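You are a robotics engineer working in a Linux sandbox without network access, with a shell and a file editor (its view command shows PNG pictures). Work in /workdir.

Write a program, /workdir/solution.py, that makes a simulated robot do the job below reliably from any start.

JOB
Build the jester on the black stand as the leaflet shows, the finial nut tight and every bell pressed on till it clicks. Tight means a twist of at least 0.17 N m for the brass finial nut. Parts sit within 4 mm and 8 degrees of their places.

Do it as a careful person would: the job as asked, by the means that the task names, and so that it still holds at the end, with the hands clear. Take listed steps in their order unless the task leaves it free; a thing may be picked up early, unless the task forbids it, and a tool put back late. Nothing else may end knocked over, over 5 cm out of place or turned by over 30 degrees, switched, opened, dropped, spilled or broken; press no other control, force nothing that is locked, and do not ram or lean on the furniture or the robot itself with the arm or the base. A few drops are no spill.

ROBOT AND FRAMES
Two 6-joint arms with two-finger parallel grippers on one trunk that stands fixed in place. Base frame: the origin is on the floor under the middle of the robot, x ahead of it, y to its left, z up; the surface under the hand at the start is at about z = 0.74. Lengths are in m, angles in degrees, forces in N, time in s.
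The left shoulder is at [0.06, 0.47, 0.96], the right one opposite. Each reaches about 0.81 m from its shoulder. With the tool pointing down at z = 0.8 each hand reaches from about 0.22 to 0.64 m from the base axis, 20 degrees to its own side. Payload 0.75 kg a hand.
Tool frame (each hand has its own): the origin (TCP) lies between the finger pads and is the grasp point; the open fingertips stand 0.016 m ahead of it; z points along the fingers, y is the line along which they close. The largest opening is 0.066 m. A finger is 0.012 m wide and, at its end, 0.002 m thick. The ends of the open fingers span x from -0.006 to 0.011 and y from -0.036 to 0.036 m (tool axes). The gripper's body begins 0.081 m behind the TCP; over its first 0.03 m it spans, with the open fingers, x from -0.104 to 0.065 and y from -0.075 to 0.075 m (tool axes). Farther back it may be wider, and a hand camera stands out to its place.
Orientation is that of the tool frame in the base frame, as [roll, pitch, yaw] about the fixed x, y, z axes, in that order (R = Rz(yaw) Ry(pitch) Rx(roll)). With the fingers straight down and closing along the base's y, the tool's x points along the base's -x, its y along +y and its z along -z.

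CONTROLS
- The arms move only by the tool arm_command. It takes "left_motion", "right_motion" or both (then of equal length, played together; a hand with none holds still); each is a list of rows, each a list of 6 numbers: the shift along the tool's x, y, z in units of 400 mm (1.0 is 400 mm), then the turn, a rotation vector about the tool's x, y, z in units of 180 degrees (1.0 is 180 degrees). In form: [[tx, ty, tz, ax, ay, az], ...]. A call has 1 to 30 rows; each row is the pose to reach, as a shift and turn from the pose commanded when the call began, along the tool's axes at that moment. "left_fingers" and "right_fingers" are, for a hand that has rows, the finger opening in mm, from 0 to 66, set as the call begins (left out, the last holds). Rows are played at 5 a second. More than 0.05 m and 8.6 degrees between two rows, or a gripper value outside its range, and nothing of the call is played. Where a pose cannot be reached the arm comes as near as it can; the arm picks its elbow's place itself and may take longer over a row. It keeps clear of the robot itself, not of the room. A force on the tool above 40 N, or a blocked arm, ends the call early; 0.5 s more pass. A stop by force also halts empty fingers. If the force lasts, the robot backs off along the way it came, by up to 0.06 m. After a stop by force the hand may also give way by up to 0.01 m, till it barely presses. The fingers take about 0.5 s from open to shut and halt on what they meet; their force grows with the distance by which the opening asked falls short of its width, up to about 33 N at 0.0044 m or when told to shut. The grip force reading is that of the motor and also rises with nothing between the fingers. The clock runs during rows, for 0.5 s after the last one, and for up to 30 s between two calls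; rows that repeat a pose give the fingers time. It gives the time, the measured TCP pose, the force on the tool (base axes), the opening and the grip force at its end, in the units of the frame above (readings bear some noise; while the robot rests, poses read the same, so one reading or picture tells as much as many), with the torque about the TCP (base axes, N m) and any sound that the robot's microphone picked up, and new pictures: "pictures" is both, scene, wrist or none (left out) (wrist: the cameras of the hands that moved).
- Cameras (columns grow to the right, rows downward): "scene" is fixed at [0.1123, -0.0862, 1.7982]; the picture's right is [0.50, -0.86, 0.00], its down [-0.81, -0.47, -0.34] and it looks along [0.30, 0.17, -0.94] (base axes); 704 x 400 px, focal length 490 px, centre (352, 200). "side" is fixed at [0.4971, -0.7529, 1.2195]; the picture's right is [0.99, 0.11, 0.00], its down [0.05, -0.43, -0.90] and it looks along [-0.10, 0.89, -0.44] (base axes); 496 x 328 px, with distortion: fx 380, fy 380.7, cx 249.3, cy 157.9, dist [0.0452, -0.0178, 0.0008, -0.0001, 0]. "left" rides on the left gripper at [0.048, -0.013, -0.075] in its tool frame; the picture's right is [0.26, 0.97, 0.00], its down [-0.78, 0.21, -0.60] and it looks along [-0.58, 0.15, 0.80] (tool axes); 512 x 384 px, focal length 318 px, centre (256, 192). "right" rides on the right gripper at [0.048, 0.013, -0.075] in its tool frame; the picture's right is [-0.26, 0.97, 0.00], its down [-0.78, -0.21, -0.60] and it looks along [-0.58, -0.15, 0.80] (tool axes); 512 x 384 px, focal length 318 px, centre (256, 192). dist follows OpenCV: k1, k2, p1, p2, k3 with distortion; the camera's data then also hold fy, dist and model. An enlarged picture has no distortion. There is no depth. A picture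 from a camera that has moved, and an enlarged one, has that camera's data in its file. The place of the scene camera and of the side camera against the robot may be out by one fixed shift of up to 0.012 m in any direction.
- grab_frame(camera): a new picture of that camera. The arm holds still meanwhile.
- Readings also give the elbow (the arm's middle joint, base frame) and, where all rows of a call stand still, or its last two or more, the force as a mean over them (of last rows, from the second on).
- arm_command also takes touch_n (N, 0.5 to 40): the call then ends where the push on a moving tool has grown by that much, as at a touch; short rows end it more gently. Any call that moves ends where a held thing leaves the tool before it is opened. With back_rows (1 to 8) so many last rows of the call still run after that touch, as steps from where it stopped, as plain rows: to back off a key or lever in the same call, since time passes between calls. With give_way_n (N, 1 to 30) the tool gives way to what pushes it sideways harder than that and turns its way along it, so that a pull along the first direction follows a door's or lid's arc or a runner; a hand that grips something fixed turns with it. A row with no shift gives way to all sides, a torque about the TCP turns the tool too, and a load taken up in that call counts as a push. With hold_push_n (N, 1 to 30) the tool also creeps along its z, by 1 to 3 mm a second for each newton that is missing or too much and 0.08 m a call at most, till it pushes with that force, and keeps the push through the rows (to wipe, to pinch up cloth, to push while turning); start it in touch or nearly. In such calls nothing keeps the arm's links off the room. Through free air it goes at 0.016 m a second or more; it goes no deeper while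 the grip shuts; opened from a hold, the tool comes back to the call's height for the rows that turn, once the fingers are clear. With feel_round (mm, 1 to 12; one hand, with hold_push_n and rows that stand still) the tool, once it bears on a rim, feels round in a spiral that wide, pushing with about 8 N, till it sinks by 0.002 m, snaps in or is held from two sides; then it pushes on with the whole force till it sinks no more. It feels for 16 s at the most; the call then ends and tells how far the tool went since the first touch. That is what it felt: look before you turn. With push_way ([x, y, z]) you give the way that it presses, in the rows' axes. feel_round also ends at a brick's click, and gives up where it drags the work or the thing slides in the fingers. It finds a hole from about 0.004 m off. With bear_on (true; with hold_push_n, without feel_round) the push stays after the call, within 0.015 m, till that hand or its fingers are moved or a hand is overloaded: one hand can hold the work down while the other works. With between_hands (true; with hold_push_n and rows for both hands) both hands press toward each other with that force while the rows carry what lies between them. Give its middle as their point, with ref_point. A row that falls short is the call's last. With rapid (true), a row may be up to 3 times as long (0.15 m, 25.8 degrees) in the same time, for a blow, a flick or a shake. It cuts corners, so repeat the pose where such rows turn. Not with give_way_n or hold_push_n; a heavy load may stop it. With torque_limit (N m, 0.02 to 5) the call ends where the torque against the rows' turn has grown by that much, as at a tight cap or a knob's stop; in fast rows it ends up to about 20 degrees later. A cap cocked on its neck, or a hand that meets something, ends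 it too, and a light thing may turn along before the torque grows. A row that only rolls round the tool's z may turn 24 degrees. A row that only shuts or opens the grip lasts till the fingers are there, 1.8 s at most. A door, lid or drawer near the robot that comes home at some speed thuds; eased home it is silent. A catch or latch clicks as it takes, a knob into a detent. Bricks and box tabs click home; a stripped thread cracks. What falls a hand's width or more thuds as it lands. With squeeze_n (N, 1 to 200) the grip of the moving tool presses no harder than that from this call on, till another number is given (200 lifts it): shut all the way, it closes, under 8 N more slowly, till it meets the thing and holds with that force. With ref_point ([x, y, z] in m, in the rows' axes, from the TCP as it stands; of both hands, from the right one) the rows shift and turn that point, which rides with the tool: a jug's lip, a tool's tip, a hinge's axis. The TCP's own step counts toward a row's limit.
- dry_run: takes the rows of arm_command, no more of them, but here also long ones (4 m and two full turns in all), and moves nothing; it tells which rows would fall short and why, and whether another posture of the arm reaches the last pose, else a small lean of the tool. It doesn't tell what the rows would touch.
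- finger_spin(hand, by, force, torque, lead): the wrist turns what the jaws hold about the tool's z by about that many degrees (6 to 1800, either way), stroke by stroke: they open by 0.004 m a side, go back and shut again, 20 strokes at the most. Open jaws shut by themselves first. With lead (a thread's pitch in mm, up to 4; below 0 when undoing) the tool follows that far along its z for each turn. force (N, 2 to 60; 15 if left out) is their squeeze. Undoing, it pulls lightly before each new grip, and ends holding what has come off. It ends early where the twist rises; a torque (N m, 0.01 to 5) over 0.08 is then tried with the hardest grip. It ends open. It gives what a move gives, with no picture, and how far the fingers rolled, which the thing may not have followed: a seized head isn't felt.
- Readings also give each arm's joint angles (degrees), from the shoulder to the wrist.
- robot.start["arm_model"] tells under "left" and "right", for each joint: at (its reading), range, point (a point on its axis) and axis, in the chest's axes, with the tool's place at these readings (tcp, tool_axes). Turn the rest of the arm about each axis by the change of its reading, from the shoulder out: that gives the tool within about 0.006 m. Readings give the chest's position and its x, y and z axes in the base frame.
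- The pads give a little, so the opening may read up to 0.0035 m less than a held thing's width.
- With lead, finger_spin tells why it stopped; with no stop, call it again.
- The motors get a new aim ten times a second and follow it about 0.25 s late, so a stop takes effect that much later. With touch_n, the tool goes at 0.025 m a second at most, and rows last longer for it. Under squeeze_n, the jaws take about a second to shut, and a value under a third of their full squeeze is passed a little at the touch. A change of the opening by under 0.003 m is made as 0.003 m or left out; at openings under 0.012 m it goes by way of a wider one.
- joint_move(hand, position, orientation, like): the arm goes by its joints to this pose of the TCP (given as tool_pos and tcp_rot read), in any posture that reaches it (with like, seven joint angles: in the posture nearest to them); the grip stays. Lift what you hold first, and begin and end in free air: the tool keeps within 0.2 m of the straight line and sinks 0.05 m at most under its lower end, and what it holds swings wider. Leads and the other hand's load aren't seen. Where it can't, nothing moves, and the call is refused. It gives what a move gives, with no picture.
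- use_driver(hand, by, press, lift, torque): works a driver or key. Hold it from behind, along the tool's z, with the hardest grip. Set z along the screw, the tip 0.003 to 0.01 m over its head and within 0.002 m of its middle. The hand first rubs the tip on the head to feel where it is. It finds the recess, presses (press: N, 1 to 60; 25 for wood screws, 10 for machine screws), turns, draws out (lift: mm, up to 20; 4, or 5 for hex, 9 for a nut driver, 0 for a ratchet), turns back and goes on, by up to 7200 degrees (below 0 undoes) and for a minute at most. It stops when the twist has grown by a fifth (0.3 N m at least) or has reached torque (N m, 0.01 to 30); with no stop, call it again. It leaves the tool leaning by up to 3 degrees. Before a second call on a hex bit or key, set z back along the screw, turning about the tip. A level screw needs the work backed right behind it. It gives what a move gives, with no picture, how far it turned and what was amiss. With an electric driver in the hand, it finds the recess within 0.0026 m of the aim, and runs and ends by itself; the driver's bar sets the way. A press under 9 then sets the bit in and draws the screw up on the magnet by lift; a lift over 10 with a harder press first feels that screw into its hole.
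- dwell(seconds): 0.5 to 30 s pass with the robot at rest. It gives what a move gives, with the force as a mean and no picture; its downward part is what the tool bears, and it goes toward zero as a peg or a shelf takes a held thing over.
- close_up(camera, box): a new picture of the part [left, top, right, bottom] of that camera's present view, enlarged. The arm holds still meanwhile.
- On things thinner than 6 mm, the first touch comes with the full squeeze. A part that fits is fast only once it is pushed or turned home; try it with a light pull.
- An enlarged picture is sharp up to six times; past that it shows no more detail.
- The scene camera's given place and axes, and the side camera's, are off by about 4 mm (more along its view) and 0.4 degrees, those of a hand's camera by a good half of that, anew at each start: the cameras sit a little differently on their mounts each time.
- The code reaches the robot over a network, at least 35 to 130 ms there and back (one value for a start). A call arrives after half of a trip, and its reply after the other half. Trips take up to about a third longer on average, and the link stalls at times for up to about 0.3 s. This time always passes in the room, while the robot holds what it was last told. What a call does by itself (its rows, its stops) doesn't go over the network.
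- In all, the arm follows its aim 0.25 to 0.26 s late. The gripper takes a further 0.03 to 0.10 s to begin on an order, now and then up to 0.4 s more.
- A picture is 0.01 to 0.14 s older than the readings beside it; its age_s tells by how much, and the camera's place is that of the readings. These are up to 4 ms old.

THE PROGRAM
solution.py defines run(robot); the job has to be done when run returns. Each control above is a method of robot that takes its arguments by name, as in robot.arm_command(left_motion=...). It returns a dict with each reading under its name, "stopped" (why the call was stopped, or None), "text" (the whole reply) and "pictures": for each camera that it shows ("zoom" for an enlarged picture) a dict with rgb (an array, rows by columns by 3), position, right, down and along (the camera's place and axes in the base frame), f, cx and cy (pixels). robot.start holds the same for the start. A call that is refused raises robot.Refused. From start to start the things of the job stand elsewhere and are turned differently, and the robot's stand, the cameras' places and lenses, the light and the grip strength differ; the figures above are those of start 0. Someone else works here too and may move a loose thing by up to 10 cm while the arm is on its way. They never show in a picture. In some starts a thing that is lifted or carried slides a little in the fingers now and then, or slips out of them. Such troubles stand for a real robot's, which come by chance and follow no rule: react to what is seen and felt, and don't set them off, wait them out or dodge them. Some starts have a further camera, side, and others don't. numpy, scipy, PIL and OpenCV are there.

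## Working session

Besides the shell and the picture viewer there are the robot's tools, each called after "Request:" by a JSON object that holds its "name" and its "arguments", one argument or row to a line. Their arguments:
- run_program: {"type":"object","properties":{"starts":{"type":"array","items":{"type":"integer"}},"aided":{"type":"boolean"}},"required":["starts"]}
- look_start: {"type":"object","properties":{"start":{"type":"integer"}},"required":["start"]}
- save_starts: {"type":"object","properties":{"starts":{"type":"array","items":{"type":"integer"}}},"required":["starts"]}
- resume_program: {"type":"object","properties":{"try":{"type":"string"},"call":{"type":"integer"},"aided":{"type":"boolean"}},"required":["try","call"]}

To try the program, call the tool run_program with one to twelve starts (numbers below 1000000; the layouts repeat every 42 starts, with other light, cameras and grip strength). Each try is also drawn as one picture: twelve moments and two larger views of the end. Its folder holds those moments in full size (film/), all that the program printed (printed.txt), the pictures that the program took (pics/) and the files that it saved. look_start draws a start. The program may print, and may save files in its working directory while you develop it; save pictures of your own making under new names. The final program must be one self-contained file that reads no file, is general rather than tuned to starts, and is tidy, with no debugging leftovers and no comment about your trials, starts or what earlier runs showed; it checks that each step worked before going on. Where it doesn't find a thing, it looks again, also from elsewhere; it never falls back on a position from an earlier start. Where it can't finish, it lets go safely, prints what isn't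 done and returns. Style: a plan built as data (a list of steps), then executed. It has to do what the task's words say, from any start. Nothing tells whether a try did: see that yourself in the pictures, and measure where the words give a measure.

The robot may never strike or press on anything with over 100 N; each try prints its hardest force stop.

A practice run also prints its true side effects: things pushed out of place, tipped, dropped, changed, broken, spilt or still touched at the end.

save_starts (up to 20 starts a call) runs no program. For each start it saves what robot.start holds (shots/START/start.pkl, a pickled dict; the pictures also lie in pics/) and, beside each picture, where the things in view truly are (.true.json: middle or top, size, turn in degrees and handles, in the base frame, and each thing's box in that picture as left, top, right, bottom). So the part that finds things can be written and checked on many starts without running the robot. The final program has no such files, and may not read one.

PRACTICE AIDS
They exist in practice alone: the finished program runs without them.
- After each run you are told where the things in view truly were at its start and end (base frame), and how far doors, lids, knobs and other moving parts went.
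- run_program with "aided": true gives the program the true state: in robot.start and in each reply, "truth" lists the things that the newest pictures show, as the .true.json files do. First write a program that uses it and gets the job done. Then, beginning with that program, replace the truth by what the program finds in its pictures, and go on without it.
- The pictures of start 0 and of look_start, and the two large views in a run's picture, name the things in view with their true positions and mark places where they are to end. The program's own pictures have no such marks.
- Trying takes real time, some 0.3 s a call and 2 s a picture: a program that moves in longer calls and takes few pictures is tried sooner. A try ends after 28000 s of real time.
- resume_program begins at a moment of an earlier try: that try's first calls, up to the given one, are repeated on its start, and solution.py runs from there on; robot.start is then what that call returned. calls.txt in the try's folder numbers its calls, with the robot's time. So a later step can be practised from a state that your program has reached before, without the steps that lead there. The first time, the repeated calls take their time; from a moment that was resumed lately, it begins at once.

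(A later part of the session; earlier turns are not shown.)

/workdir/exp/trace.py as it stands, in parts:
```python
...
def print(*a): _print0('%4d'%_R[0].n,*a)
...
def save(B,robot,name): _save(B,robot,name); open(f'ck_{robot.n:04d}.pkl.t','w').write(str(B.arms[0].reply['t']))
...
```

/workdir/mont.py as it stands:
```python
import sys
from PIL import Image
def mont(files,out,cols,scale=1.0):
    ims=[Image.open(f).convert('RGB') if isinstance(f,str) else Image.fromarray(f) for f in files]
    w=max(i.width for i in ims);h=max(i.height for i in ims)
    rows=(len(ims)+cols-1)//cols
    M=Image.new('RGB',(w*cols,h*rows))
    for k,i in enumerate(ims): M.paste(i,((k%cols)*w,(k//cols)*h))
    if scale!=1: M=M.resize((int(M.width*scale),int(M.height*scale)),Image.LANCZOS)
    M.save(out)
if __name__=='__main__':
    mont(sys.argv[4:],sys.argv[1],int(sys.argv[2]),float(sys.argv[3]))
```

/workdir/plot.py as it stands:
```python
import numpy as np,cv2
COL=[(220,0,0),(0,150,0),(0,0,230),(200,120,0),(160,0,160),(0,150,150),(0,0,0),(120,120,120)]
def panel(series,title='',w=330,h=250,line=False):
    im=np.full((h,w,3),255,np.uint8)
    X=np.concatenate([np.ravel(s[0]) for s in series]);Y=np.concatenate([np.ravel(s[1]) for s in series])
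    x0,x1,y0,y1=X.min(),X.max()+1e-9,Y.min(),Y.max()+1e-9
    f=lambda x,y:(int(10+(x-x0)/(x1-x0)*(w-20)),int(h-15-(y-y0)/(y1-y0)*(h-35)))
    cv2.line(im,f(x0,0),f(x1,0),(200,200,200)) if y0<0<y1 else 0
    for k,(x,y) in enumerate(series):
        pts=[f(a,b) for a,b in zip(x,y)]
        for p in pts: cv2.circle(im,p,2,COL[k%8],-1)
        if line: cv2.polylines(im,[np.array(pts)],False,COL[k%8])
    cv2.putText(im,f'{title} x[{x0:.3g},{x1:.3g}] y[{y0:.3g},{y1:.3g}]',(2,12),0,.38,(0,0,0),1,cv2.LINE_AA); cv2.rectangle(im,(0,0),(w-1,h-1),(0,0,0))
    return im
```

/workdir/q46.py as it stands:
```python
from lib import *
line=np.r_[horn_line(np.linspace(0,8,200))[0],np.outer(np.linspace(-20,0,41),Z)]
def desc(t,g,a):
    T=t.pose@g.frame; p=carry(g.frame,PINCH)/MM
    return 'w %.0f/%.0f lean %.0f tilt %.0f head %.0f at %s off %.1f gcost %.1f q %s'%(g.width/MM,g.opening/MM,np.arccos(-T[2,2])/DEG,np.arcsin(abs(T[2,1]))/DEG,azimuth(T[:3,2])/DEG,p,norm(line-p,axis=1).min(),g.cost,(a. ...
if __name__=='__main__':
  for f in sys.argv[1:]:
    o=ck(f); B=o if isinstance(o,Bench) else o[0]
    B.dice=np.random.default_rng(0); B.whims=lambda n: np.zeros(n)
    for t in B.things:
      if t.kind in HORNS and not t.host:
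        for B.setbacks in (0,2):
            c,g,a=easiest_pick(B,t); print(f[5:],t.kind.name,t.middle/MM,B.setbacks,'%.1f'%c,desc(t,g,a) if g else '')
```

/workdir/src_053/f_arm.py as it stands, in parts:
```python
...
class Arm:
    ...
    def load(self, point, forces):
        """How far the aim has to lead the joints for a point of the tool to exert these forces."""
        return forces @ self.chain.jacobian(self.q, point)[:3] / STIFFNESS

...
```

```bash
cd /workdir && cat src/g_bench.py
```

```text
# ---------------------------------------------------------------- the bench: what is where, and free ways

LEVELS = (0.83, 0.88, 0.94, 1, 1.06, 1.14)


class Room:
    """What one arm has to keep clear of."""

    def __init__(self, bench, arm, bodies=None, tight=False):
        self.bench, self.arm, self.margins = bench, arm, (0, 0, (4 if tight else 8) * MM, 18 * MM)
        bodies = bodies or bench.bodies(arm.held) + bench.other(arm).bodies()
        skins = np.concatenate([carry(pose, shape.skin) for shape, pose in bodies])
        self.tree = cKDTree(skins, balanced_tree=False, compact_nodes=False)

    def room_for(self, points):
        """The least distance of some points from anything; the floor, being well known, may come nearer."""
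        distances = self.tree.query(points, eps=0.15, distance_upper_bound=0.045)[0]
        heights = points[..., 2] - self.bench.floor(points) + MM
        return np.minimum(distances, heights + np.clip(heights, 0, 3 * MM)).min(-1)

    def clearance(self, q, width, laden=False):
        """The least distance between the arm and anything else, for each of a stack of postures."""
        rooms = [self.room_for(carry(pose, shape.skin)) - margin
                 for (shape, pose), margin in zip(self.arm.bodies(q, width), self.margins)]
        if laden and self.arm.held:
            load = thinned(self.arm.held.kind.shape.skin, 5 * MM)
            rooms.append(self.room_for(carry(self.arm.chain.tool(q) @ self.arm.grip, load)))
        return np.minimum(np.min(rooms, 0), 0.03)

    def route(self, goal):
        """A joint path to the goal that keeps well clear, except near its ends."""
        arm, chain, start, width = self.arm, self.arm.chain, self.arm.goal, self.arm.width
        ends = np.array([start, goal])
        end_rooms = self.clearance(ends, width, True) - 1.5 * MM

        def moved(q, level=0., drawn_in=0., step=0 * Z):
            pose = chain.tool(q, true=False) @ shift(step)
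            inward = unit((chain.shoulder - origin(pose)) * [1, 1, 0])
            lifted = shift(max(level - pose[2, 3], 0) * Z + drawn_in * inward) @ pose
            return np.clip(chain.read_joints(lifted), *JOINT_LIMITS)

        @functools.lru_cache(None)
        def is_free(a, b, margin):
            steps = arm.paced(np.array([a, b]), 0.015, 5 * DEG)
            for some in (steps[::-5], steps):
                travelled = abs((some[:, None] - ends) * [0.5, 0.5, 0.35, 0.15, 0.2, 0.03]).max(-1)
                if (self.clearance(some, width, True) < np.minimum(margin, (end_rooms + 0.25 * travelled).min(1))).any():
                    return False
            return True

        def exits(q):
            steps = [-0.1 * Z, *np.c_[ring_of(0.05, 8), [-0.1] * 8], *np.c_[ring_of(0.07, 8), [-0.02] * 8]]
            ways = [[q, moved(q, step=step)] for step in steps]
            return [way for way in ways if is_free(*map(tuple, way), 0.008)][:4] + [[q]]

        def outer_legs():
            yield [start], [goal]
            yield from itertools.product(exits(start), exits(goal))

        for leaving, arriving in outer_legs():
            for margin, drawn_in, level in itertools.product((0.022, 0.008), (0, 0.08, 0.2), LEVELS):
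                up, first, last, down = (moved(leaving[-1], level), moved(leaving[-1], level, drawn_in),
                                         moved(arriving[-1], level, drawn_in), moved(arriving[-1], level))
                for middle in ([], [first], [last], [first, last], [up, first, last, down]):
                    path = leaving + middle + arriving[::-1]
                    if all(is_free(tuple(a), tuple(b), margin) for a, b in zip(path, path[1:])):
                        return path[1:]
        raise NoWay('the %s arm has no free way' % arm.side)


class Bench:
    """The robot, and all that is known of the things before it."""

    def __init__(self, robot):
        self.robot, self.sounds = robot, set()
        self.arms = [Arm(robot, side, self.sounds) for side in ('left', 'right')]
        self.mat = np.eye(4)
        self.things, self.phantoms = [], []
        self.setbacks, self.dice = 0, np.random.default_rng(0)

    @property
    def clicked(self):
        return any('snap' in sound or 'click' in sound for sound in self.sounds)

    def whims(self, count):
        """Random costs that grow with the setbacks of the present job, so that a new try is made in a new way."""
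        return 1.2 * self.setbacks * self.dice.random(count)

    def other(self, arm):
        return self.arms[arm is self.arms[0]]

    def nearest_arm(self, point):
        return min(self.arms, key=lambda arm: norm(point - arm.chain.shoulder))

    def those(self, kind):
        return [thing for thing in self.things if thing.kind is kind]

    def misses(self, kind):
        return len(self.those(kind)) < STOCK.count(kind)

    def lost(self, kind):
        return [thing for thing in self.phantoms if thing.kind is kind]

    def is_taken(self, point, *without):
        return any(norm(thing.middle - point) < 9 * MM for thing in self.things if thing not in without)

    def forget(self, thing):
        self.things.remove(thing)
        self.phantoms.append(thing)

    def move(self, thing, pose):
        """Notes a thing's new pose; what is fitted on it goes along."""
        for other in self.things:
            if other.host is thing:
                self.move(other, pose @ inverse(thing.pose) @ other.pose)
        thing.pose = pose

    def follow(self, thing, pose):
        """Notes a built thing's new pose; if it is on the post, the stand has gone along."""
        if thing.host and thing.host.kind is STAND:
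            self.move(thing.host, shift(origin(pose - thing.pose) * [1, 1, 0]) @ thing.host.pose)
        self.move(thing, pose)

    def reseat(self):
        """Takes all built things to be just on their seats again, as single sightings may have led astray."""
        for thing in self.things:
            if thing.host:
                self.move(thing, thing.host.pose @ thing.seat)

    def bodies(self, *without):
        return [thing.body for thing in self.things if thing not in without]

    def on_mat(self, points, margin=0.):
        return (abs(carry(inverse(self.mat), points)[..., :2]) < MAT_HALF - margin).all(-1)

    def floor(self, points):
        """The height of the arms' feet, of the robot's own bench, of the mat or of the table."""
        x, y = points[..., 0], abs(points[..., 1]) - self.arms[0].chain.shoulder[1]
        return np.select([(x < 0.16) & (abs(y) < 0.095), x < 0.185, self.on_mat(points, -2 * MM)],
                         [1., 0.835, MAT_Z], TABLE_Z)

    def travel(self, arm, goal, opening=None):
        arm.follow(Room(self, arm).route(goal), 0.03 if arm.held else 0.04)
        if opening and abs(opening - arm.width) > 3 * MM:
            arm.fingers(opening)
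        arm.take_aim()

    def make_way_for(self, arm):
        if not self.other(arm).held:
            self.park(self.other(arm))

    def park(self, arm):
        posture = np.array([np.copysign(35, arm.chain.shoulder[1]), -20, 105, 0, 85, 0]) * DEG
        if abs(arm.goal - posture).max() > 5 * DEG:
            self.travel(arm, posture)

    def shoot(self, arm, point=None, radius=None):
        """A picture from the hand's camera, enlarged to so much round a point if one is given."""
        chain = arm.chain
        if point is None:
            reply = self.robot.grab_frame(camera=arm.side)
        else:
            whole = Picture(self.robot.start['pictures'][arm.side], arm.pose @ chain.lens)
            half = np.clip(radius * whole.focal / norm(point - origin(whole.pose)) / whole.size[1], 1 / 12, 0.5)
            half = np.round(half * 128) / 128 * whole.size
            middle = np.clip(np.round(whole.project(point)), half, whole.size - half)
            box = np.r_[middle - half, middle + half].astype(int).tolist()
            reply = self.robot.close_up(camera=arm.side, box=box)
        data = reply['pictures'][arm.side if point is None else 'zoom']
        self.sounds.add(str(reply.get('heard')))
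        arm.q = chain.read_joints(stated_pose(data) @ inverse(chain.mount))
        picture = Picture(data, arm.pose @ chain.lens, arm.gain)
        picture.hands = arm.bodies()[:2] + self.other(arm).bodies()
        return picture

    def sight_grid(self, arm):
        """Takes a whole picture and improves the arm's calibration by the grid in it."""
        chain, picture = arm.chain, self.shoot(arm)
        slope = chain.predict(arm.q)[1]
        expected = slope @ chain.covariance @ slope.T + READING_NOISE
        seen = locate_on_grid(picture, self.mat, expected)
        if seen:
            off = gap(picture.pose, seen[0])
            if off @ np.linalg.solve(expected + seen[1], off) < 150:
                arm.sightings.append((arm.q, *seen))
                chain.calibrate(arm.sightings)
                picture.pose = arm.pose @ chain.lens
        return picture

    def overlook(self, arm, point, roll, height=0.33):
        """Brings the camera high over a point, as nearly as it can, the wrist rolled so far."""
        heading, tilt = lattice(range(-180, 180, 15), range(0, 41, 5)).T * DEG
        poses = tool_axes(heading + azimuth(point - arm.chain.shoulder), tilt, heading + roll)
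        cameras = poses @ arm.chain.lens
        sights = swing(cameras, unit([0, -0.1, 1]))
        q = arm.chain.joints(shift(point + sights * height / sights[:, 2:] - origin(cameras)) @ poses)
        self.travel(arm, q[np.argmin(strain(q) + (np.arccos(-sights[:, 2]) / (20 * DEG)) ** 2)], FULLY_OPEN)

    def postures(self, arm, point, distance, ways):
        """Postures from which the camera looks at a point, the best for looking along one of the ways first."""
        heading, tilt, roll = lattice(range(-180, 180, 20), range(0, 61, 10), range(-135, 181, 45)).T * DEG
        poses = tool_axes(heading + azimuth(point - arm.chain.shoulder), tilt, roll)
        sight = distance * unit([0, -0.33, 1])
        poses = shift(point - carry(poses @ arm.chain.lens, sight)) @ poses
        q = arm.chain.joints(poses)
        agreement = swing(poses @ arm.chain.lens, unit(sight)) @ np.reshape(ways, (-1, 3)).T
        astray = np.arccos(np.clip(agreement.max(1), -1, 1))
        costs = strain(q) + (astray / (18 * DEG)) ** 2 + 0.1 * norm(q - arm.goal, axis=1) + self.whims(len(q))
        order = np.argsort(costs)[:min(150, np.isfinite(costs).sum())]
        return q[order], costs[order]

    def vantage(self, arm, things, ways, point, radius):
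        """A free posture from which the camera sees so much of some things round a point."""
        probes = np.concatenate([carry(thing.pose, thing.kind.shape.skin) for thing in things])
        probes = probes[norm(probes - point, axis=1) < radius]
        probes = probes[::len(probes) // 40 + 1]
        room, margin, options = Room(self, arm), 0.028 if self.other(arm).held else 0.012, []
        screens = self.bodies(*things) + self.other(arm).bodies()
        for farther in (0, 0.05, 0.11):
            for q, cost in zip(*self.postures(arm, point, 0.14 + radius + farther, ways)):
                cost += 12 * farther
                if options and cost > min(option[0] for option in options):
                    break
                if all(room.clearance(q, width) > margin for width in (FULLY_OPEN, FULLY_OPEN / 3)):
                    camera = Picture(self.robot.start['pictures'][arm.side], arm.chain.predict(q)[0])
                    depths = nearest_faces(camera, screens, camera.project(probes))[0]
                    options.append((cost + 15 * np.mean(depths < carry(inverse(camera.pose), probes)[:, 2] - 0.01), q))
        if not options:
            raise Setback('the %s camera cannot get a view of the %s' % (arm.side, things[0].kind.name))
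        return cheapest(options)[1]

    def view(self, arm, posture):
        """Goes to a posture and takes a whole picture."""
        self.travel(arm, posture, FULLY_OPEN)
        return self.sight_grid(arm)

    def views(self, arm, thing, tilt=35, point=None, radius=None):
        """The whole and the close pictures of a thing from two sides."""
        point = thing.middle if point is None else point
        radius = radius or thing.kind.shape.radius + 10 * MM
        self.make_way_for(arm)
        ways = swing(tool_axes(azimuth(point - arm.chain.shoulder) + np.array([-48, 48]) * DEG, tilt * DEG), Z)
        return tuple(zip(*[(self.view(arm, self.vantage(arm, [thing], way, point, radius)), self.shoot(arm, point, radius))
                           for way in ways]))

    def refit(self, thing, freedom, pictures, poses=None, shape=None):
        """The best fit of a thing, going out from its own pose or from each of some others."""
        return max((fit(shape or thing.kind.shape, pose, freedom, pictures, self.bodies(thing))
                    for pose in ([thing.pose] if poses is None else poses)), key=lambda f: f.merit)
```

```bash
cd /workdir && cat src/f_arm.py
```

```text
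# ---------------------------------------------------------------- driving an arm

STIFFNESS = np.array([160, 250, 230, 75, 75, 10])
LEARNING = np.array([0.45, 0.6, 0.6, 0.4, 0.4, 0.3])
LARGEST_BIAS = np.array([0.2, 1.2, 1, 0.45, 0.45, 0.45]) * DEG


class Arm:
    """Moves one arm along joint paths, making up for the friction in its joints."""

    def __init__(self, robot, side, sounds):
        self.robot, self.side, self.sounds = robot, side, sounds
        start = robot.start
        mount = inverse(self.read_pose(start)) @ stated_pose(start['pictures'][side])
        self.chain = Chain(start['arm_model'][side], np.round(start['chest position'], 3), mount)
        self.held = self.grip = None
        self.note(start)
        self.aim = self.q
        self.lag = np.zeros(6)
        self.bias = np.zeros((2, 6))
        self.forward = np.ones(6, int)
        self.gain = np.ones(3)
        self.sightings = []

    def read_pose(self, reply):
        angles = Rotation.from_euler('xyz', reply[self.side + '_tcp_rot'], degrees=True)
        return frame(angles.as_rotvec(), reply[self.side + '_tool_pos'])

    def note(self, reply):
        self.reply = reply
        self.q = self.chain.read_joints(self.read_pose(reply))
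        self.width = reply[self.side + '_gripper_width']
        self.force = np.array(reply.get(self.side + '_mean force', reply[self.side + '_force']))
        self.wrench = np.r_[self.force, reply[self.side + '_torque']]
        self.sounds.add(str(reply.get('heard')))
        if self.held:
            self.held.pose = self.pose @ self.grip

    @property
    def pose(self):
        return self.chain.tool(self.q)

    @property
    def is_empty(self):
        return self.width < 3 * MM

    def take_aim(self):
        """Commands the aim outright: rows only add to the commanded pose, which a row that falls short changes."""
        pose = self.chain.tool(self.aim, true=False)
        with contextlib.suppress(self.robot.Refused):
            self.note(self.robot.joint_move(
                hand=self.side, position=origin(pose).tolist(), like=self.reply[self.side + '_joint angles'],
                orientation=Rotation.from_matrix(pose[:3, :3]).as_euler('xyz', degrees=True).tolist()))

    def play(self, aims, opening=None, **options):
        """Sends joint aims as rows."""
        aims = self.paced([self.aim, *np.clip(aims, *self.chain.ranges)], 0.045, 8 * DEG)
        if opening is not None:
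            options[self.side + '_fingers'] = float(np.clip(opening / MM, 0, 66))
        for first in range(0, len(aims), 30):
            batch = aims[first:first + 30]
            moves = inverse(self.chain.tool(self.aim, true=False)) @ self.chain.tool(batch, true=False)
            options[self.side + '_motion'] = np.hstack([origin(moves) / 0.4, rotvec_of(moves) / np.pi]).tolist()
            self.note(self.robot.arm_command(**options))
            self.aim = batch[-1]
            if self.reply['stopped']:
                self.aim, self.lag = self.q, np.zeros(6)
                raise Setback('the %s arm was stopped: %s' % (self.side, self.reply['stopped']))
            if 'out of reach' in self.reply['text']:
                self.aim = self.q + self.lag
                self.take_aim()
                raise Setback('the %s arm fell short' % self.side)

    def paced(self, path, length, angle):
        """The path after its first point, in steps no longer than given."""
        steps = []
        for a, b in zip(path, path[1:]):
            poses = self.chain.tool(np.linspace(a, b, 9))
            pieces = 8 * gap(poses[:-1], poses[1:])
            count = max(norm(pieces[:, :3], axis=1).max() / length, norm(pieces[:, 3:], axis=1).max() / angle,
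                        abs(b - a).max() / angle)
            steps.extend(np.linspace(a, b, int(count) + 2)[1:])
        return np.array(steps)

    def dead_band(self, q):
        """How far the aim leads each joint when it turns backward, and when it turns forward."""
        frames = self.chain.frames(q)
        load = norm(((origin(frames[3]) + origin(frames[6])) / 2 - self.chain.shoulder)[:2])
        return np.array([[-0.16, -0.9 - 3.1 * load, -0.75, -0.2, -0.18, -0.2],
                         [0.16, -0.17, -0.05, 0.2, 0.18, 0.2]]) * DEG + self.bias

    @property
    def goal(self):
        """The joint angles last asked for."""
        return self.aim - self.lag

    def load(self, point, forces):
        """How far the aim has to lead the joints for a point of the tool to exert these forces."""
        return forces @ self.chain.jacobian(self.q, point)[:3] / STIFFNESS

    def led(self, path, load=0.):
        """Aims that make the joints follow the path in spite of their friction, and not creep where they rest."""
        aims, last, rested = [], self.goal, 0
        for q in path:
            rested, band = np.where(abs(q - last) > 1e-5, 0, rested + 1), self.dead_band(q) + load
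            self.forward = np.where(rested, self.forward, q > last)
            self.lag = np.select([rested == 0, rested > 3], [band[self.forward, range(6)], band.mean(0)], self.lag)
            aims.append(q + self.lag)
            last = q
        return aims

    def follow(self, path, pace=0.04, **options):
        """Goes through the joint angles of the path, slowing down at each."""
        steps, last = [], self.goal
        for q in path:
            leg = np.r_[[last], self.paced([last, q], pace, 7 * DEG)]
            steps += list(leg[1:-1]) + [q + share * (leg[-2] - q) for share in (0.4, 0.1, 0)]
            last = q
        return self.play(self.led(steps + [last] * 2), **options)

    def line(self, end, count=4):
        """Joint angles along the straight way from the pose last asked for, as far as the joints allow."""
        start = self.chain.tool(self.goal)
        path = self.chain.joints(nudged(start, np.linspace(0, 1, count + 1)[1:, None] * gap(start, end)))
        return np.clip(path, JOINT_LIMITS[0] - 4 * DEG, JOINT_LIMITS[1] + 4 * DEG)

    def glide(self, end, pace=0.005, **options):
        length = norm(gap(self.chain.tool(self.goal), end) * [1, 1, 1, 0.1, 0.1, 0.1])
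        path = self.line(end, int(length / pace) + 2)
        easing = [path[-1] + share * (path[-2] - path[-1]) for share in (0.4, 0.1, 0)]
        return self.play(self.led(list(path[:-1]) + easing), **options)

    def slide(self, by, pace=0.005, **options):
        return self.glide(shift(by) @ self.chain.tool(self.goal), pace, **options)

    def fingers(self, opening, rows=4, **options):
        """Stays where it is, pushing on nothing, and sets the fingers."""
        self.lag = self.dead_band(self.q).mean(0)
        self.play([self.q + self.lag] * rows, opening, **options)

    def ease(self):
        self.fingers(None, 2)

    def exert(self, q, point, forces):
        """Aims so far beyond a posture that a point of the tool, if held up there, exerts these forces in turn."""
        here, lower = self.chain.joints(shift([0 * Z, -5 * MM * Z]) @ self.chain.tool(q))
        self.forward = (lower > here - 1e-6).astype(int)
        lags = self.dead_band(q)[self.forward, range(6)] + self.load(point, forces)
        self.lag = lags[-1]
        self.play(q + lags)

    def learn(self, q):
        """Corrects the dead band by how far the free arm has stopped from a posture."""
        self.bias[self.forward, range(6)] += np.clip(LEARNING * (q - self.q), -0.3 * DEG, 0.3 * DEG)
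        self.bias = np.clip(self.bias, -LARGEST_BIAS, LARGEST_BIAS)

    def settle(self, pose, way, point=FINGERTIP, within=0.4 * MM, tries=5):
        """Closes in on a pose, each joint turning as it will further along the way, till a point is in line."""
        q, onward = self.chain.joints(shift([0 * way, 8 * MM * way]) @ pose)
        if leeway(q) < -4 * DEG:
            raise Setback('the %s arm does not reach there' % self.side)
        least = np.array([0.3, 0.3, 0.4, 0.7, 0.7, 0.8]) * DEG
        run_up = np.where(onward < q - 1e-6, -1, 1) * np.maximum(abs(onward - q), least)
        for _ in range(tries):
            start = list(self.paced([self.goal, q - 1.3 * run_up], 0.008, 4 * DEG))
            self.play(self.led(start + [q - run_up * share for share in (1.3, 1, 0.6, 0.3, 0.12, 0.03, 0, 0)]))
            self.learn(q)
            miss = carry(self.pose, point) - carry(pose, point)
            if norm(np.cross(miss, way)) < within and abs(miss @ way) < 3 * within:
                break
        return miss

    def bodies(self, q=None, width=None):
        """The shapes of the fingers, the palm and the forearm, each with its pose."""
        frames = self.chain.frames(self.q if q is None else q)
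        half = (self.width if width is None else width) / 2
        return ([(FINGERS[side], frames[6] @ shift(side * half * Y)) for side in FINGERS]
                + [(PALM, frames[6]), (FOREARM, frames[3] @ shift(-self.chain.fore * X))])
```

```bash
cd /workdir && sed -n 1540,1645p runs/053_start1656/calls.txt | awk '{printf "%s %s %s | ", $1,$2,substr($4,1,3)} END{print ""}'; python3 - <<'E'
import json,glob,re,numpy as np
np.set_printoptions(precision=3,suppress=True)
fs=sorted(glob.glob('runs/053_start1656/pics/*.json'),key=lambda f:int(re.findall(r'(\d+)_\w+\.json',f)[0]))
for f in fs[-34:]:
    j=json.load(open(f)); print(f.split('/')[-1], {k:(np.round(v,3).tolist() if k in('position','along') else v) for k,v in j.items() if k in('position','along','camera','of')})
print(j)
E
```

```text
1540 2831.1 arm | 1541 2831.9 joi | 1542 2838.3 arm | 1543 2839.1 joi | 1544 2839.2 gra | 1545 2839.3 clo | 1546 2844.7 arm | 1547 2845.5 joi | 1548 2845.6 gra | 1549 2845.7 clo | 1550 2853.0 arm | 1551 2853.7 joi | 1552 2855.1 arm | 1553 2860.1 arm | 1554 2860.9 joi | 1555 2861.0 gra | 1556 2861.1 clo | 1557 2862.9 arm | 1558 2865.3 arm | 1559 2867.9 arm | 1560 2870.5 arm | 1561 2873.1 arm | 1562 2873.1 clo | 1563 2875.8 arm | 1564 2877.7 arm | 1565 2880.1 arm | 1566 2881.1 arm | 1567 2881.2 clo | 1568 2888.1 arm | 1569 2888.9 arm | 1570 2889.7 joi | 1571 2889.7 clo | 1572 2891.2 arm | 1573 2897.9 arm | 1574 2899.3 arm | 1575 2900.1 joi | 1576 2900.2 gra | 1577 2900.3 clo | 1578 2902.1 arm | 1579 2904.5 arm | 1580 2907.1 arm | 1581 2909.6 arm | 1582 2912.2 arm | 1583 2914.8 arm | 1584 2914.9 clo | 1585 2917.5 arm | 1586 2919.5 arm | 1587 2920.9 arm | 1588 2924.4 arm | 1589 2924.5 clo | 1590 2930.4 arm | 1591 2931.2 joi | 1592 2938.0 arm | 1593 2939.3 arm | 1594 2940.1 joi | 1595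 2942.5 arm | 1596 2945.1 arm | 1597 2945.7 clo | 1598 2947.9 clo | 1599 2954.5 arm | 1600 2955.9 arm | 1601 2956.7 joi | 1602 2956.8 gra | 1603 2956.9 clo | 1604 2961.7 arm | 1605 2962.5 joi | 1606 2962.6 gra | 1607 2962.7 clo | 1608 2969.8 arm | 1609 2972.5 arm | 1610 2975.1 arm | 1611 2977.7 arm | 1612 2979.6 arm | 1613 2980.8 arm | 1614 2983.2 arm | 1615 2984.4 arm | 1616 2985.6 arm | 1617 2987.2 arm | 1618 2989.4 arm | 1619 2990.5 arm | 1620 2991.8 arm | 1621 2993.2 arm | 1622 2994.1 arm | 1623 2997.1 arm | 1624 2997.9 joi | 1625 2998.0 clo | 1626 3000.2 clo | 1627 3000.3 clo | 1628 3005.5 arm | 1629 3006.3 joi | 1630 3006.4 gra | 1631 3006.5 clo | 1632 3012.3 arm | 1633 3013.1 joi | 1634 3014.5 arm | 1635 3017.1 arm | 1636 3017.2 clo | 1637 3021.0 arm | 1638 3021.8 joi | 1639 3023.1 arm | 1640 3025.7 arm | 1641 3025.8 clo | 1642 3029.6 arm | 1643 3030.3 joi | 1644 3031.7 arm | 1645 3034.3 arm | 
1627_left.json {'position': [0.318, 0.181, 0.877], 'along': [0.37, -0.648, -0.666]}
1628_zoom.json {'position': [0.318, 0.181, 0.877], 'along': [0.37, -0.648, -0.666]}
1634_zoom.json {'position': [0.318, 0.177, 0.852], 'along': [0.366, -0.65, -0.666]}
1639_zoom.json {'position': [0.318, 0.174, 0.862], 'along': [0.371, -0.646, -0.668]}
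1643_zoom.json {'position': [0.345, 0.086, 0.923], 'along': [-0.434, 0.272, -0.859]}
1648_right.json {'position': [0.269, -0.021, 0.963], 'along': [0.099, 0.836, -0.539]}
1649_zoom.json {'position': [0.269, -0.021, 0.963], 'along': [0.099, 0.836, -0.539]}
1657_zoom.json {'position': [0.276, -0.012, 0.942], 'along': [0.104, 0.837, -0.538]}
1662_zoom.json {'position': [0.283, -0.005, 0.925], 'along': [0.102, 0.836, -0.538]}
1670_zoom.json {'position': [0.354, -0.071, 1.045], 'along': [0.614, 0.326, -0.719]}
1671_zoom.json {'position': [0.354, -0.071, 1.045], 'along': [0.614, 0.326, -0.719]}
1675_left.json {'position': [0.28, 0.098, 0.99], 'along': [0.572, -0.813, -0.111]}
1676_zoom.json {'position': [0.28, 0.098, 0.99], 'along': [0.572, -0.813, -0.111]}
1679_left.json {'position': [0.229, -0.07, 0.985], 'along': [0.976, 0.218, -0.024]}
1680_zoom.json {'position': [0.229, -0.07, 0.985], 'along': [0.976, 0.218, -0.024]}
1698_zoom.json {'position': [0.352, -0.09, 1.048], 'along': [0.558, 0.38, -0.738]}
1699_zoom.json {'position': [0.352, -0.09, 1.048], 'along': [0.558, 0.38, -0.738]}
1700_zoom.json {'position': [0.229, -0.07, 0.985], 'along': [0.976, 0.218, -0.024]}
1703_left.json {'position': [0.282, 0.098, 0.992], 'along': [0.573, -0.812, -0.105]}
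1704_zoom.json {'position': [0.282, 0.098, 0.992], 'along': [0.573, -0.812, -0.105]}
1709_zoom.json {'position': [0.351, -0.09, 1.073], 'along': [0.552, 0.374, -0.745]}
1714_zoom.json {'position': [0.349, -0.089, 1.101], 'along': [0.553, 0.366, -0.749]}
1719_zoom.json {'position': [0.348, -0.089, 1.131], 'along': [0.547, 0.367, -0.753]}
1724_zoom.json {'position': [0.346, -0.09, 1.135], 'along': [0.485, 0.293, -0.824]}
1729_zoom.json {'position': [0.339, -0.097, 1.134], 'along': [0.417, 0.213, -0.884]}
1734_zoom.json {'position': [0.336, -0.098, 1.135], 'along': [0.409, 0.209, -0.888]}
1739_zoom.json {'position': [0.336, -0.098, 1.139], 'along': [0.41, 0.219, -0.886]}
1745_zoom.json {'position': [0.335, -0.097, 1.138], 'along': [0.413, 0.212, -0.886]}
1750_zoom.json {'position': [0.335, -0.095, 1.135], 'along': [0.404, 0.206, -0.891]}
1755_zoom.json {'position': [0.334, -0.095, 1.136], 'along': [0.41, 0.202, -0.89]}
1760_zoom.json {'position': [0.333, -0.095, 1.139], 'along': [0.41, 0.211, -0.887]}
1765_zoom.json {'position': [0.334, -0.092, 1.13], 'along': [0.394, 0.197, -0.898]}
1770_zoom.json {'position': [0.335, -0.088, 1.121], 'along': [0.382, 0.185, -0.905]}
1775_zoom.json {'position': [0.335, -0.087, 1.12], 'along': [0.379, 0.182, -0.907]}
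{'position': [0.3348, -0.0871, 1.1195], 'right': [-0.5128, 0.8574, -0.0428], 'down': [0.7702, 0.4816, 0.4183], 'along': [0.3792, 0.1815, -0.9073], 'f': 424.7, 'cx': 238.7, 'cy': 233.3, 'age_s': 0.095}
```

```bash
cd /workdir && cat lib.py; cat q52.py; cat exp/dev0.py; ls -d runs/04[5-7]*
```

```text
import glob,pickle,sys,time,os
for _f in sorted(glob.glob('/workdir/src/?_*.py')): exec(compile(open(_f).read(),_f,'exec'))
from mont import mont
from plot import panel
from PIL import Image
np.set_printoptions(linewidth=200,suppress=True,precision=2)
def load(f): return pickle.load(open(f,'rb'))
def readpose(r,h): return frame(Rotation.from_euler('xyz',r[h+'_tcp_rot'],degrees=True).as_rotvec(),r[h+'_tool_pos'])
def overlay(pic,bodies,others=(),scale=1,gain=1.):
    im=np.clip(pic.rgb*gain,0,255).astype(np.uint8).copy()
    if scale!=1: im=cv2.resize(im,None,fx=scale,fy=scale,interpolation=cv2.INTER_CUBIC)
    for i,(sh,po) in enumerate(bodies):
        e=Edges(pic,sh,po,list(others)+[b for j,b in enumerate(bodies) if j!=i],1.2*MM)
        b,m=e.pulls(np.zeros(len(e.uv)),0.25*MM)
        for (u,v),w in zip(e.uv,b):
            cv2.circle(im,(int(((u+.5)*scale-.5)*16),int(((v+.5)*scale-.5)*16)),14,(0,255,0) if w>.3 else (255,0,255),-1,cv2.LINE_AA,4)
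    return im
def fmt(T): return np.r_[origin(T)/MM,Rotation.from_matrix(T[:3,:3]).as_euler('xyz',degrees=True)]
def sub(f,a,b):
    s=open(f).read(); assert a in s,(f,a); open(f,'w').write(s.replace(a,b))
class Dummy: pass
def ck(f):
    robot=Dummy()
    class U(pickle.Unpickler):
        def persistent_load(s,k): return robot if k=='robot' else globals()[k]
    obj,robot.start,robot.n=U(open(glob.glob(f)[0],'rb')).load(); return obj
def survey_data(n):
    B,out,ds=ck(f'/workdir/runs/017_start{n}/ck_*'); pics=[]
    for side,q,q2,d in out:
        a=B.arms[side=='right']; a.q=q; B.other(a).q=q2
        p=Picture(d,a.pose@a.chain.lens,a.gain); p.hands=a.bodies()[:2]+B.other(a).bodies(); pics.append(p)
    return B,pics
STARTS=[0,1,2,4,7,9,10,12,14,16,17]
def view_data(n):
    B,out=ck(sorted(glob.glob(f'/workdir/runs/018_start{n}/ck_*'))[-1]); res=[]
    for i,g,ps in out:
        for p in ps: p.rgb=(p.data['rgb']*g).astype(np.float32)
        res.append((B.things[i],ps[:2],ps[2:]))
    return B,res
VS=[1,2,7,9,12,16,19]
import json
def run_pics(B,run,lo,hi):
    out=[]
    for f in sorted(glob.glob(f'/workdir/runs/{run}/pics/*_*.png')):
        b=os.path.basename(f)[:-4]; k,side=int(b.split('_')[0]),b.split('_')[1]
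        if lo<=k<=hi and side in ('left','right'):
            d=json.load(open(f[:-4]+'.json')); d['rgb']=np.array(Image.open(f).convert('RGB')); a=B.arms[side=='right']
            q=a.chain.read_joints(stated_pose(d)@inverse(a.chain.mount)); p=Picture(d,a.chain.predict(q)[0],a.gain); p.hands=a.bodies(q,.066)[:2]+B.other(a).bodies(); p.k=k; out.append(p)
    return out
def pic_file(run,call):
    L=[l.split() for l in open(f'/workdir/runs/{run}/calls.txt')]; ks=[int(l[0]) for l in L if l[3] in('grab_frame','close_up')]
    fs=sorted(glob.glob(f'/workdir/runs/{run}/pics/*.png'),key=lambda f:int(os.path.basename(f).split('_')[0]))
    return fs[ks.index(max(k for k in ks if k<=call))-len(ks)]
def pic_at(B,a,run,call):
    f=pic_file(run,call); d=json.load(open(f[:-4]+'.json')); d['rgb']=np.array(Image.open(f).convert('RGB'))
    a.q=a.chain.read_joints(stated_pose(d)@inverse(a.chain.mount)); p=Picture(d,a.pose@a.chain.lens,a.gain); p.hands=a.bodies()[:2]; return p
def pics_of_calls(B,run,lo,hi):
    ks=[int(l.split()[0]) for l in open(f'/workdir/runs/{run}/calls.txt') if l.split()[3]=='grab_frame']
    n=[int(os.path.basename(pic_file(run,k)).split('_')[0]) for k in ks if lo<=k<=hi]
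    return run_pics(B,run,min(n),max(n))
from q46 import *
import lib
def drag(B,t,w):
    g=socket_hold(B,t,w); print('  DRAG',t.kind.name,w/MM,desc(t,g,B.nearest_arm(t.middle))); t.pose=shift(w)@t.pose
lib.slide_rack=drag; lib.inspect=lambda *a:0
for f in sys.argv[1:]:
    B=ck(f); B.dice=np.random.default_rng(0); B.setbacks=0
    hs=[t for t in B.things if t.kind in HORNS and not t.host]
    cs={t:easiest_pick(B,t)[0] for t in hs}
    for t in hs:
        print(f,t.kind.name,t.middle/MM,'flat %.2f'%t.pose[2,1],cs[t])
        if cs[t]<5: B.things.remove(t)
    for t in hs:
        if cs[t]<5: continue
        t0=time.time(); clear_rack(B,t); c,g,w=best_nudge(B,t); print('  NUDGE',c,g and desc(t,g,B.nearest_arm(t.middle)),w); c,g,a=easiest_pick(B,t); print(t.kind.name,c,g and desc(t,g,a),time.time()-t0)
        B.things.remove(t)
import re,pickle,builtins,time,os,traceback
from PIL import Image
np.set_printoptions(linewidth=200,suppress=True,precision=2)
_lf=open('log.txt','w')
def print(*a): builtins.print(*a,file=_lf,flush=True)
def fmt(T): return np.r_[origin(T)/MM,Rotation.from_matrix(T[:3,:3]).as_euler('xyz',degrees=True)]
U6=np.array([MM]*3+[DEG]*3)
class Spy:
    def __init__(s,r): s.r=r; s.n=0; s.truth=[]; s.start=r.start; s.Refused=r.Refused
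    def __getattr__(s,k):
        def f(**a):
            s.n+=1; o=getattr(s.r,k)(**a); s.truth=o.get('truth') or s.truth
            for l in o['text'].split('\n'):
                if re.search('heard|sound|click|thud|crack|stopped|left the|slip|short|reach',l,re.I): print('   >>',s.n,l[:260])
            return o
        return f
_k=[0]
def show(name,pics,bodies,others=()):
    ims=[]
    for pic in pics:
        im=np.clip(pic.rgb,0,255).astype(np.uint8).copy()
        for i,(sh,po) in enumerate(bodies):
            e=Edges(pic,sh,po,list(others)+[b for j,b in enumerate(bodies) if j!=i],1.2*MM)
            b,m=e.pulls(np.zeros(len(e.uv)),0.25*MM)
            for (u,v),w in zip(e.uv,b): cv2.circle(im,(int(u*16),int(v*16)),14,(0,255,0) if w>.3 else (255,0,255),-1,cv2.LINE_AA,4)
        cv2.putText(im,f'{_k[0]} {name}',(4,18),0,.6,(255,255,0),2); ims.append(cv2.resize(im,(512,384)))
    Image.fromarray(np.hstack(ims)).save(f'x{_k[0]:03d}_{name.split()[0]}.jpg',quality=90); _k[0]+=1
class _P(pickle.Pickler):
    def persistent_id(s,o):
        if isinstance(o,Spy): return 'robot'
        if isinstance(o,(Kind,Shape,type)):
            for k,v in globals().items():
                if v is o: return k
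def save(obj,robot,name):
    with open(f'ck_{robot.n:04d}{"s"*(name=="setback")}.pkl','wb') as f: _P(f).dump((obj,robot.start,robot.n))
    print('CHECKPOINT',robot.n,name)
def restore(robot):
    import glob
    t=robot.start['t']
    for f in sorted(glob.glob('/workdir/runs/*/ck_*.pkl'),key=os.path.getmtime,reverse=True):
        if RESUME in f:
            class U(pickle.Unpickler):
                def persistent_load(s,k): return robot if k=='robot' else globals()[k]
            obj,robot.start,robot.n=U(open(f,'rb')).load(); return obj
runs/045_start20
runs/045_start21
runs/045_start22
runs/045_start23
runs/045_start24
runs/045_start25
runs/045_start26
runs/045_start27
runs/045_start28
runs/045_start29
runs/045_start30
runs/045_start31
runs/046_start126
runs/046_start127
runs/046_start128
runs/046_start129
runs/046_start130
runs/046_start132
runs/046_start133
runs/046_start134
runs/046_start136
runs/046_start137
runs/046_start138
runs/046_start27
runs/047_start170
runs/047_start32
runs/047_start33
runs/047_start34
runs/047_start35
runs/047_start36
runs/047_start37
runs/047_start38
runs/047_start39
runs/047_start40
runs/047_start41
runs/047_start64
```

```bash
cd /workdir && cat src/c_chain.py | sed -n 1,140p; grep -n "ROUND" src/*.py | head
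```

```text
# ---------------------------------------------------------------- kinematics

JOINT_AXES = np.array([Z, Y, Y, X, Y, X])
TOOL_AXES = axes(-Z, Y, X, np.zeros(3))
JOINT_LIMITS = np.array([[-170, -95, 22, -165, 14, -168], [170, 67, 170, 165, 121, 168]]) * DEG
GRACE = 3 * DEG


class Chain:
    """An arm's geometry: as its motors read it, and as it truly is once calibrated."""

    def __init__(self, model, chest, mount):
        points = np.array(model['point'])
        self.shoulder = points[1] + chest
        self.upper, self.fore = norm(points[3] - points[1]), norm(points[5] - points[3])
        self.hand = norm(model['tcp'] - points[5])
        self.ranges = (np.delete(model['range'], 2, 0) + [0.4, -0.4]).T * DEG
        rise = points[3] - points[1]
        self.crook = np.arctan2(dot(np.cross(Z, rise), model['axis'][1]), rise[2]) - model['at'][1] * DEG
        self.links = np.array([shift(self.shoulder), np.eye(4),
                               shift(carry(turn(Y, self.crook), self.upper * Z)) @ turn(Y, -np.pi / 2),
                               shift(self.fore * X), np.eye(4), np.eye(4)])
        self.last_link = shift(self.hand * X) @ TOOL_AXES
        self.mount = self.true_mount = mount
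        self.assume(np.zeros((7, 6)))
        doubt = np.tile([1 * MM] * 3 + [0.15 * DEG] * 3, (7, 1))
        doubt[:6, 3:] += JOINT_AXES * np.array([[1], [1], [1], [3], [3], [4]]) * DEG
        doubt[0] = [15 * MM, 15 * MM, 5 * MM, 0.5 * DEG, 0.5 * DEG, 1.5 * DEG]
        doubt[6] = [2.5 * MM] * 3 + [0.25 * DEG] * 3
        self.doubt = doubt.ravel()
        self.covariance = np.diag(self.doubt ** 2)

    def assume(self, errors):
        """Takes these shifts and turns of the six links and of the camera for the true ones."""
        flaws = frame(errors[:, 3:], errors[:, :3])
        self.errors, self.true_links, self.lens = errors, self.links @ flaws[:6], self.true_mount @ flaws[6]

    def fix_camera(self, mount):
        self.true_mount = mount
        self.doubt[-6:] = [0.4 * MM] * 3 + [0.1 * DEG] * 3
        self.assume(np.r_[self.errors[:6], np.zeros((1, 6))])

    def frames(self, q, true=True):
        """The frame before each joint, then the tool's."""
        out, pose = [], np.eye(4)
        turns = frame(q[..., None] * JOINT_AXES)
        for k, link in enumerate(self.true_links if true else self.links):
            out.append(pose @ link)
            pose = out[k] @ turns[..., k, :, :]
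        return out + [pose @ self.last_link]

    def tool(self, q, true=True):
        return self.frames(q, true)[6]

    def jacobian(self, q, point=(0, 0, 0)):
        """Shift and turn, for each joint, of a point that rides with the tool."""
        frames = self.frames(q)
        ways = np.array([swing(f, axis) for f, axis in zip(frames, JOINT_AXES)])
        arms = carry(frames[6], point) - origin(np.array(frames[:6]))
        return np.vstack([np.cross(ways, arms).T, ways.T])

    def read_joints(self, pose):
        """Joint angles at which the motors read this tool pose; elbow up and wrist bent down."""
        wrist = origin(pose) - self.hand * pose[..., :3, 2] - self.shoulder
        far = norm(wrist, axis=-1)
        bend = np.arccos(np.clip((far ** 2 - self.upper ** 2 - self.fore ** 2) / (2 * self.upper * self.fore), -1, 1))
        lean = np.arccos(wrist[..., 2] / far) - np.arctan2(self.fore * np.sin(bend),
                                                           self.upper + self.fore * np.cos(bend))
        waist = azimuth(wrist)
        r = turn(Y, np.pi / 2 - lean - bend) @ turn(Z, -waist) @ pose @ TOOL_AXES.T
        return np.stack([waist, lean - self.crook, bend + self.crook, np.arctan2(r[..., 1, 0], -r[..., 2, 0]),
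                         np.arccos(np.clip(r[..., 0, 0], -1, 1)), np.arctan2(r[..., 0, 1], r[..., 0, 2])], -1)

    def joints(self, pose, rounds=3):
        """Joint angles that truly bring the tool to this pose."""
        q = self.read_joints(pose)
        for _ in range(rounds):
            q = self.read_joints(pose @ inverse(self.tool(q)) @ self.tool(q, true=False))
        return q

    def predict(self, q):
        """The camera's true pose, and how it depends on the errors."""
        frames = self.frames(q)
        camera = frames[6] @ self.lens
        blocks = []
        for f in frames[:6] + [camera]:
            ways = np.broadcast_to(swing(f, np.eye(3)), camera[..., :3, :3].shape)
            blocks.append(np.block([[ways, 0 * ways], [np.cross(ways, origin(camera - f)[..., None, :]), ways]]))
        return camera, np.concatenate(blocks, -2).swapaxes(-1, -2)

    def calibrate(self, sightings):
        """Fits the errors to (joint angles, camera pose seen, its covariance); returns each one's misfit."""
        q, seen, covariances = map(np.array, zip(*sightings))
        weights = np.linalg.inv(covariances + READING_NOISE)
        for wariness in (0, 0, 0.05, 0.05):
            cameras, slopes = self.predict(q)
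            offs = gap(cameras, seen)
            misfits = np.einsum('ni,nij,nj->n', offs, weights, offs)
            weighted = slopes.swapaxes(1, 2) @ weights / (1 + wariness * misfits)[:, None, None]
            self.covariance = np.linalg.inv(np.diag(self.doubt ** -2.) + (weighted @ slopes).sum(0))
            pull = np.einsum('nij,nj->i', weighted, offs) - self.errors.ravel() / self.doubt ** 2
            self.assume(self.errors + (self.covariance @ pull).reshape(7, 6))
        return misfits


READING_NOISE = spread(0.25 * MM, 0.05)


def leeway(q):
    """How far the nearest joint is from its limit."""
    return np.minimum(q - JOINT_LIMITS[0], JOINT_LIMITS[1] - q).min(-1)


def strain(q, grace=0.):
    """How awkward a posture is; infinite where it lies beyond the limits by more than the grace."""
    cost = (42 * DEG / q[..., 2]) ** 5 + (q[..., 3] / 1.6) ** 2 + (q[..., 5] / 2.8) ** 2 + np.exp(-leeway(q) / (12 * DEG))
    return np.where(leeway(q) > -grace, cost, np.inf)
src/b_shapes.py:308:ROUND = 24
src/b_shapes.py:317:NUT = Kind('nut', nut_shape(), YELLOW, ROUND, 0.52, 150, *round_grasps(25, 9, 3))
src/b_shapes.py:318:SILVER_BELL = Kind('silver bell', bell_shape(9.5, 12.15, SILVER), SILVER, ROUND, 0.46, 180,
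src/b_shapes.py:320:GOLD_BELL = Kind('gold bell', bell_shape(8.5, 11.3, YELLOW), YELLOW, ROUND, 0.5, 180,
src/h_search.py:11:    spins = [0] if kind.symmetry == ROUND else range(0, 360 // kind.symmetry, 30 if lean else 10)
src/h_search.py:29:    return [metres, metres, metres * tilt / degrees], [tilt, tilt, degrees * (kind.symmetry != ROUND)]
src/h_search.py:35:    if kind.symmetry == ROUND or kind is HEAD and doubtful:
src/h_search.py:148:        if kind.symmetry == ROUND:
src/i_handling.py:165:            turns = np.concatenate([spins(ROUND) @ attitude for attitude in family])
src/l_fitting.py:97:    off = gap(seat, seen.pose) * np.r_[[1] * 5, thing.kind.symmetry != ROUND]
```

```bash
cd /workdir && python3 - <<'E'
from PIL import Image, ImageDraw
ks=['1643_zoom','1662_zoom','1670_zoom','1675_left','1676_zoom','1680_zoom','1698_zoom','1704_zoom','1709_zoom','1775_zoom']
W,H=320,240
im=Image.new('RGB',(W*5,H*2))
for i,k in enumerate(ks):
    p=Image.open('runs/053_start1656/pics/%s.png'%k).convert('RGB').resize((W,H)); ImageDraw.Draw(p).text((3,3),k,fill='yellow'); im.paste(p,(i%5*W,i//5*H))
im.save('v/a.png')
E
```

```text
(no output)
```

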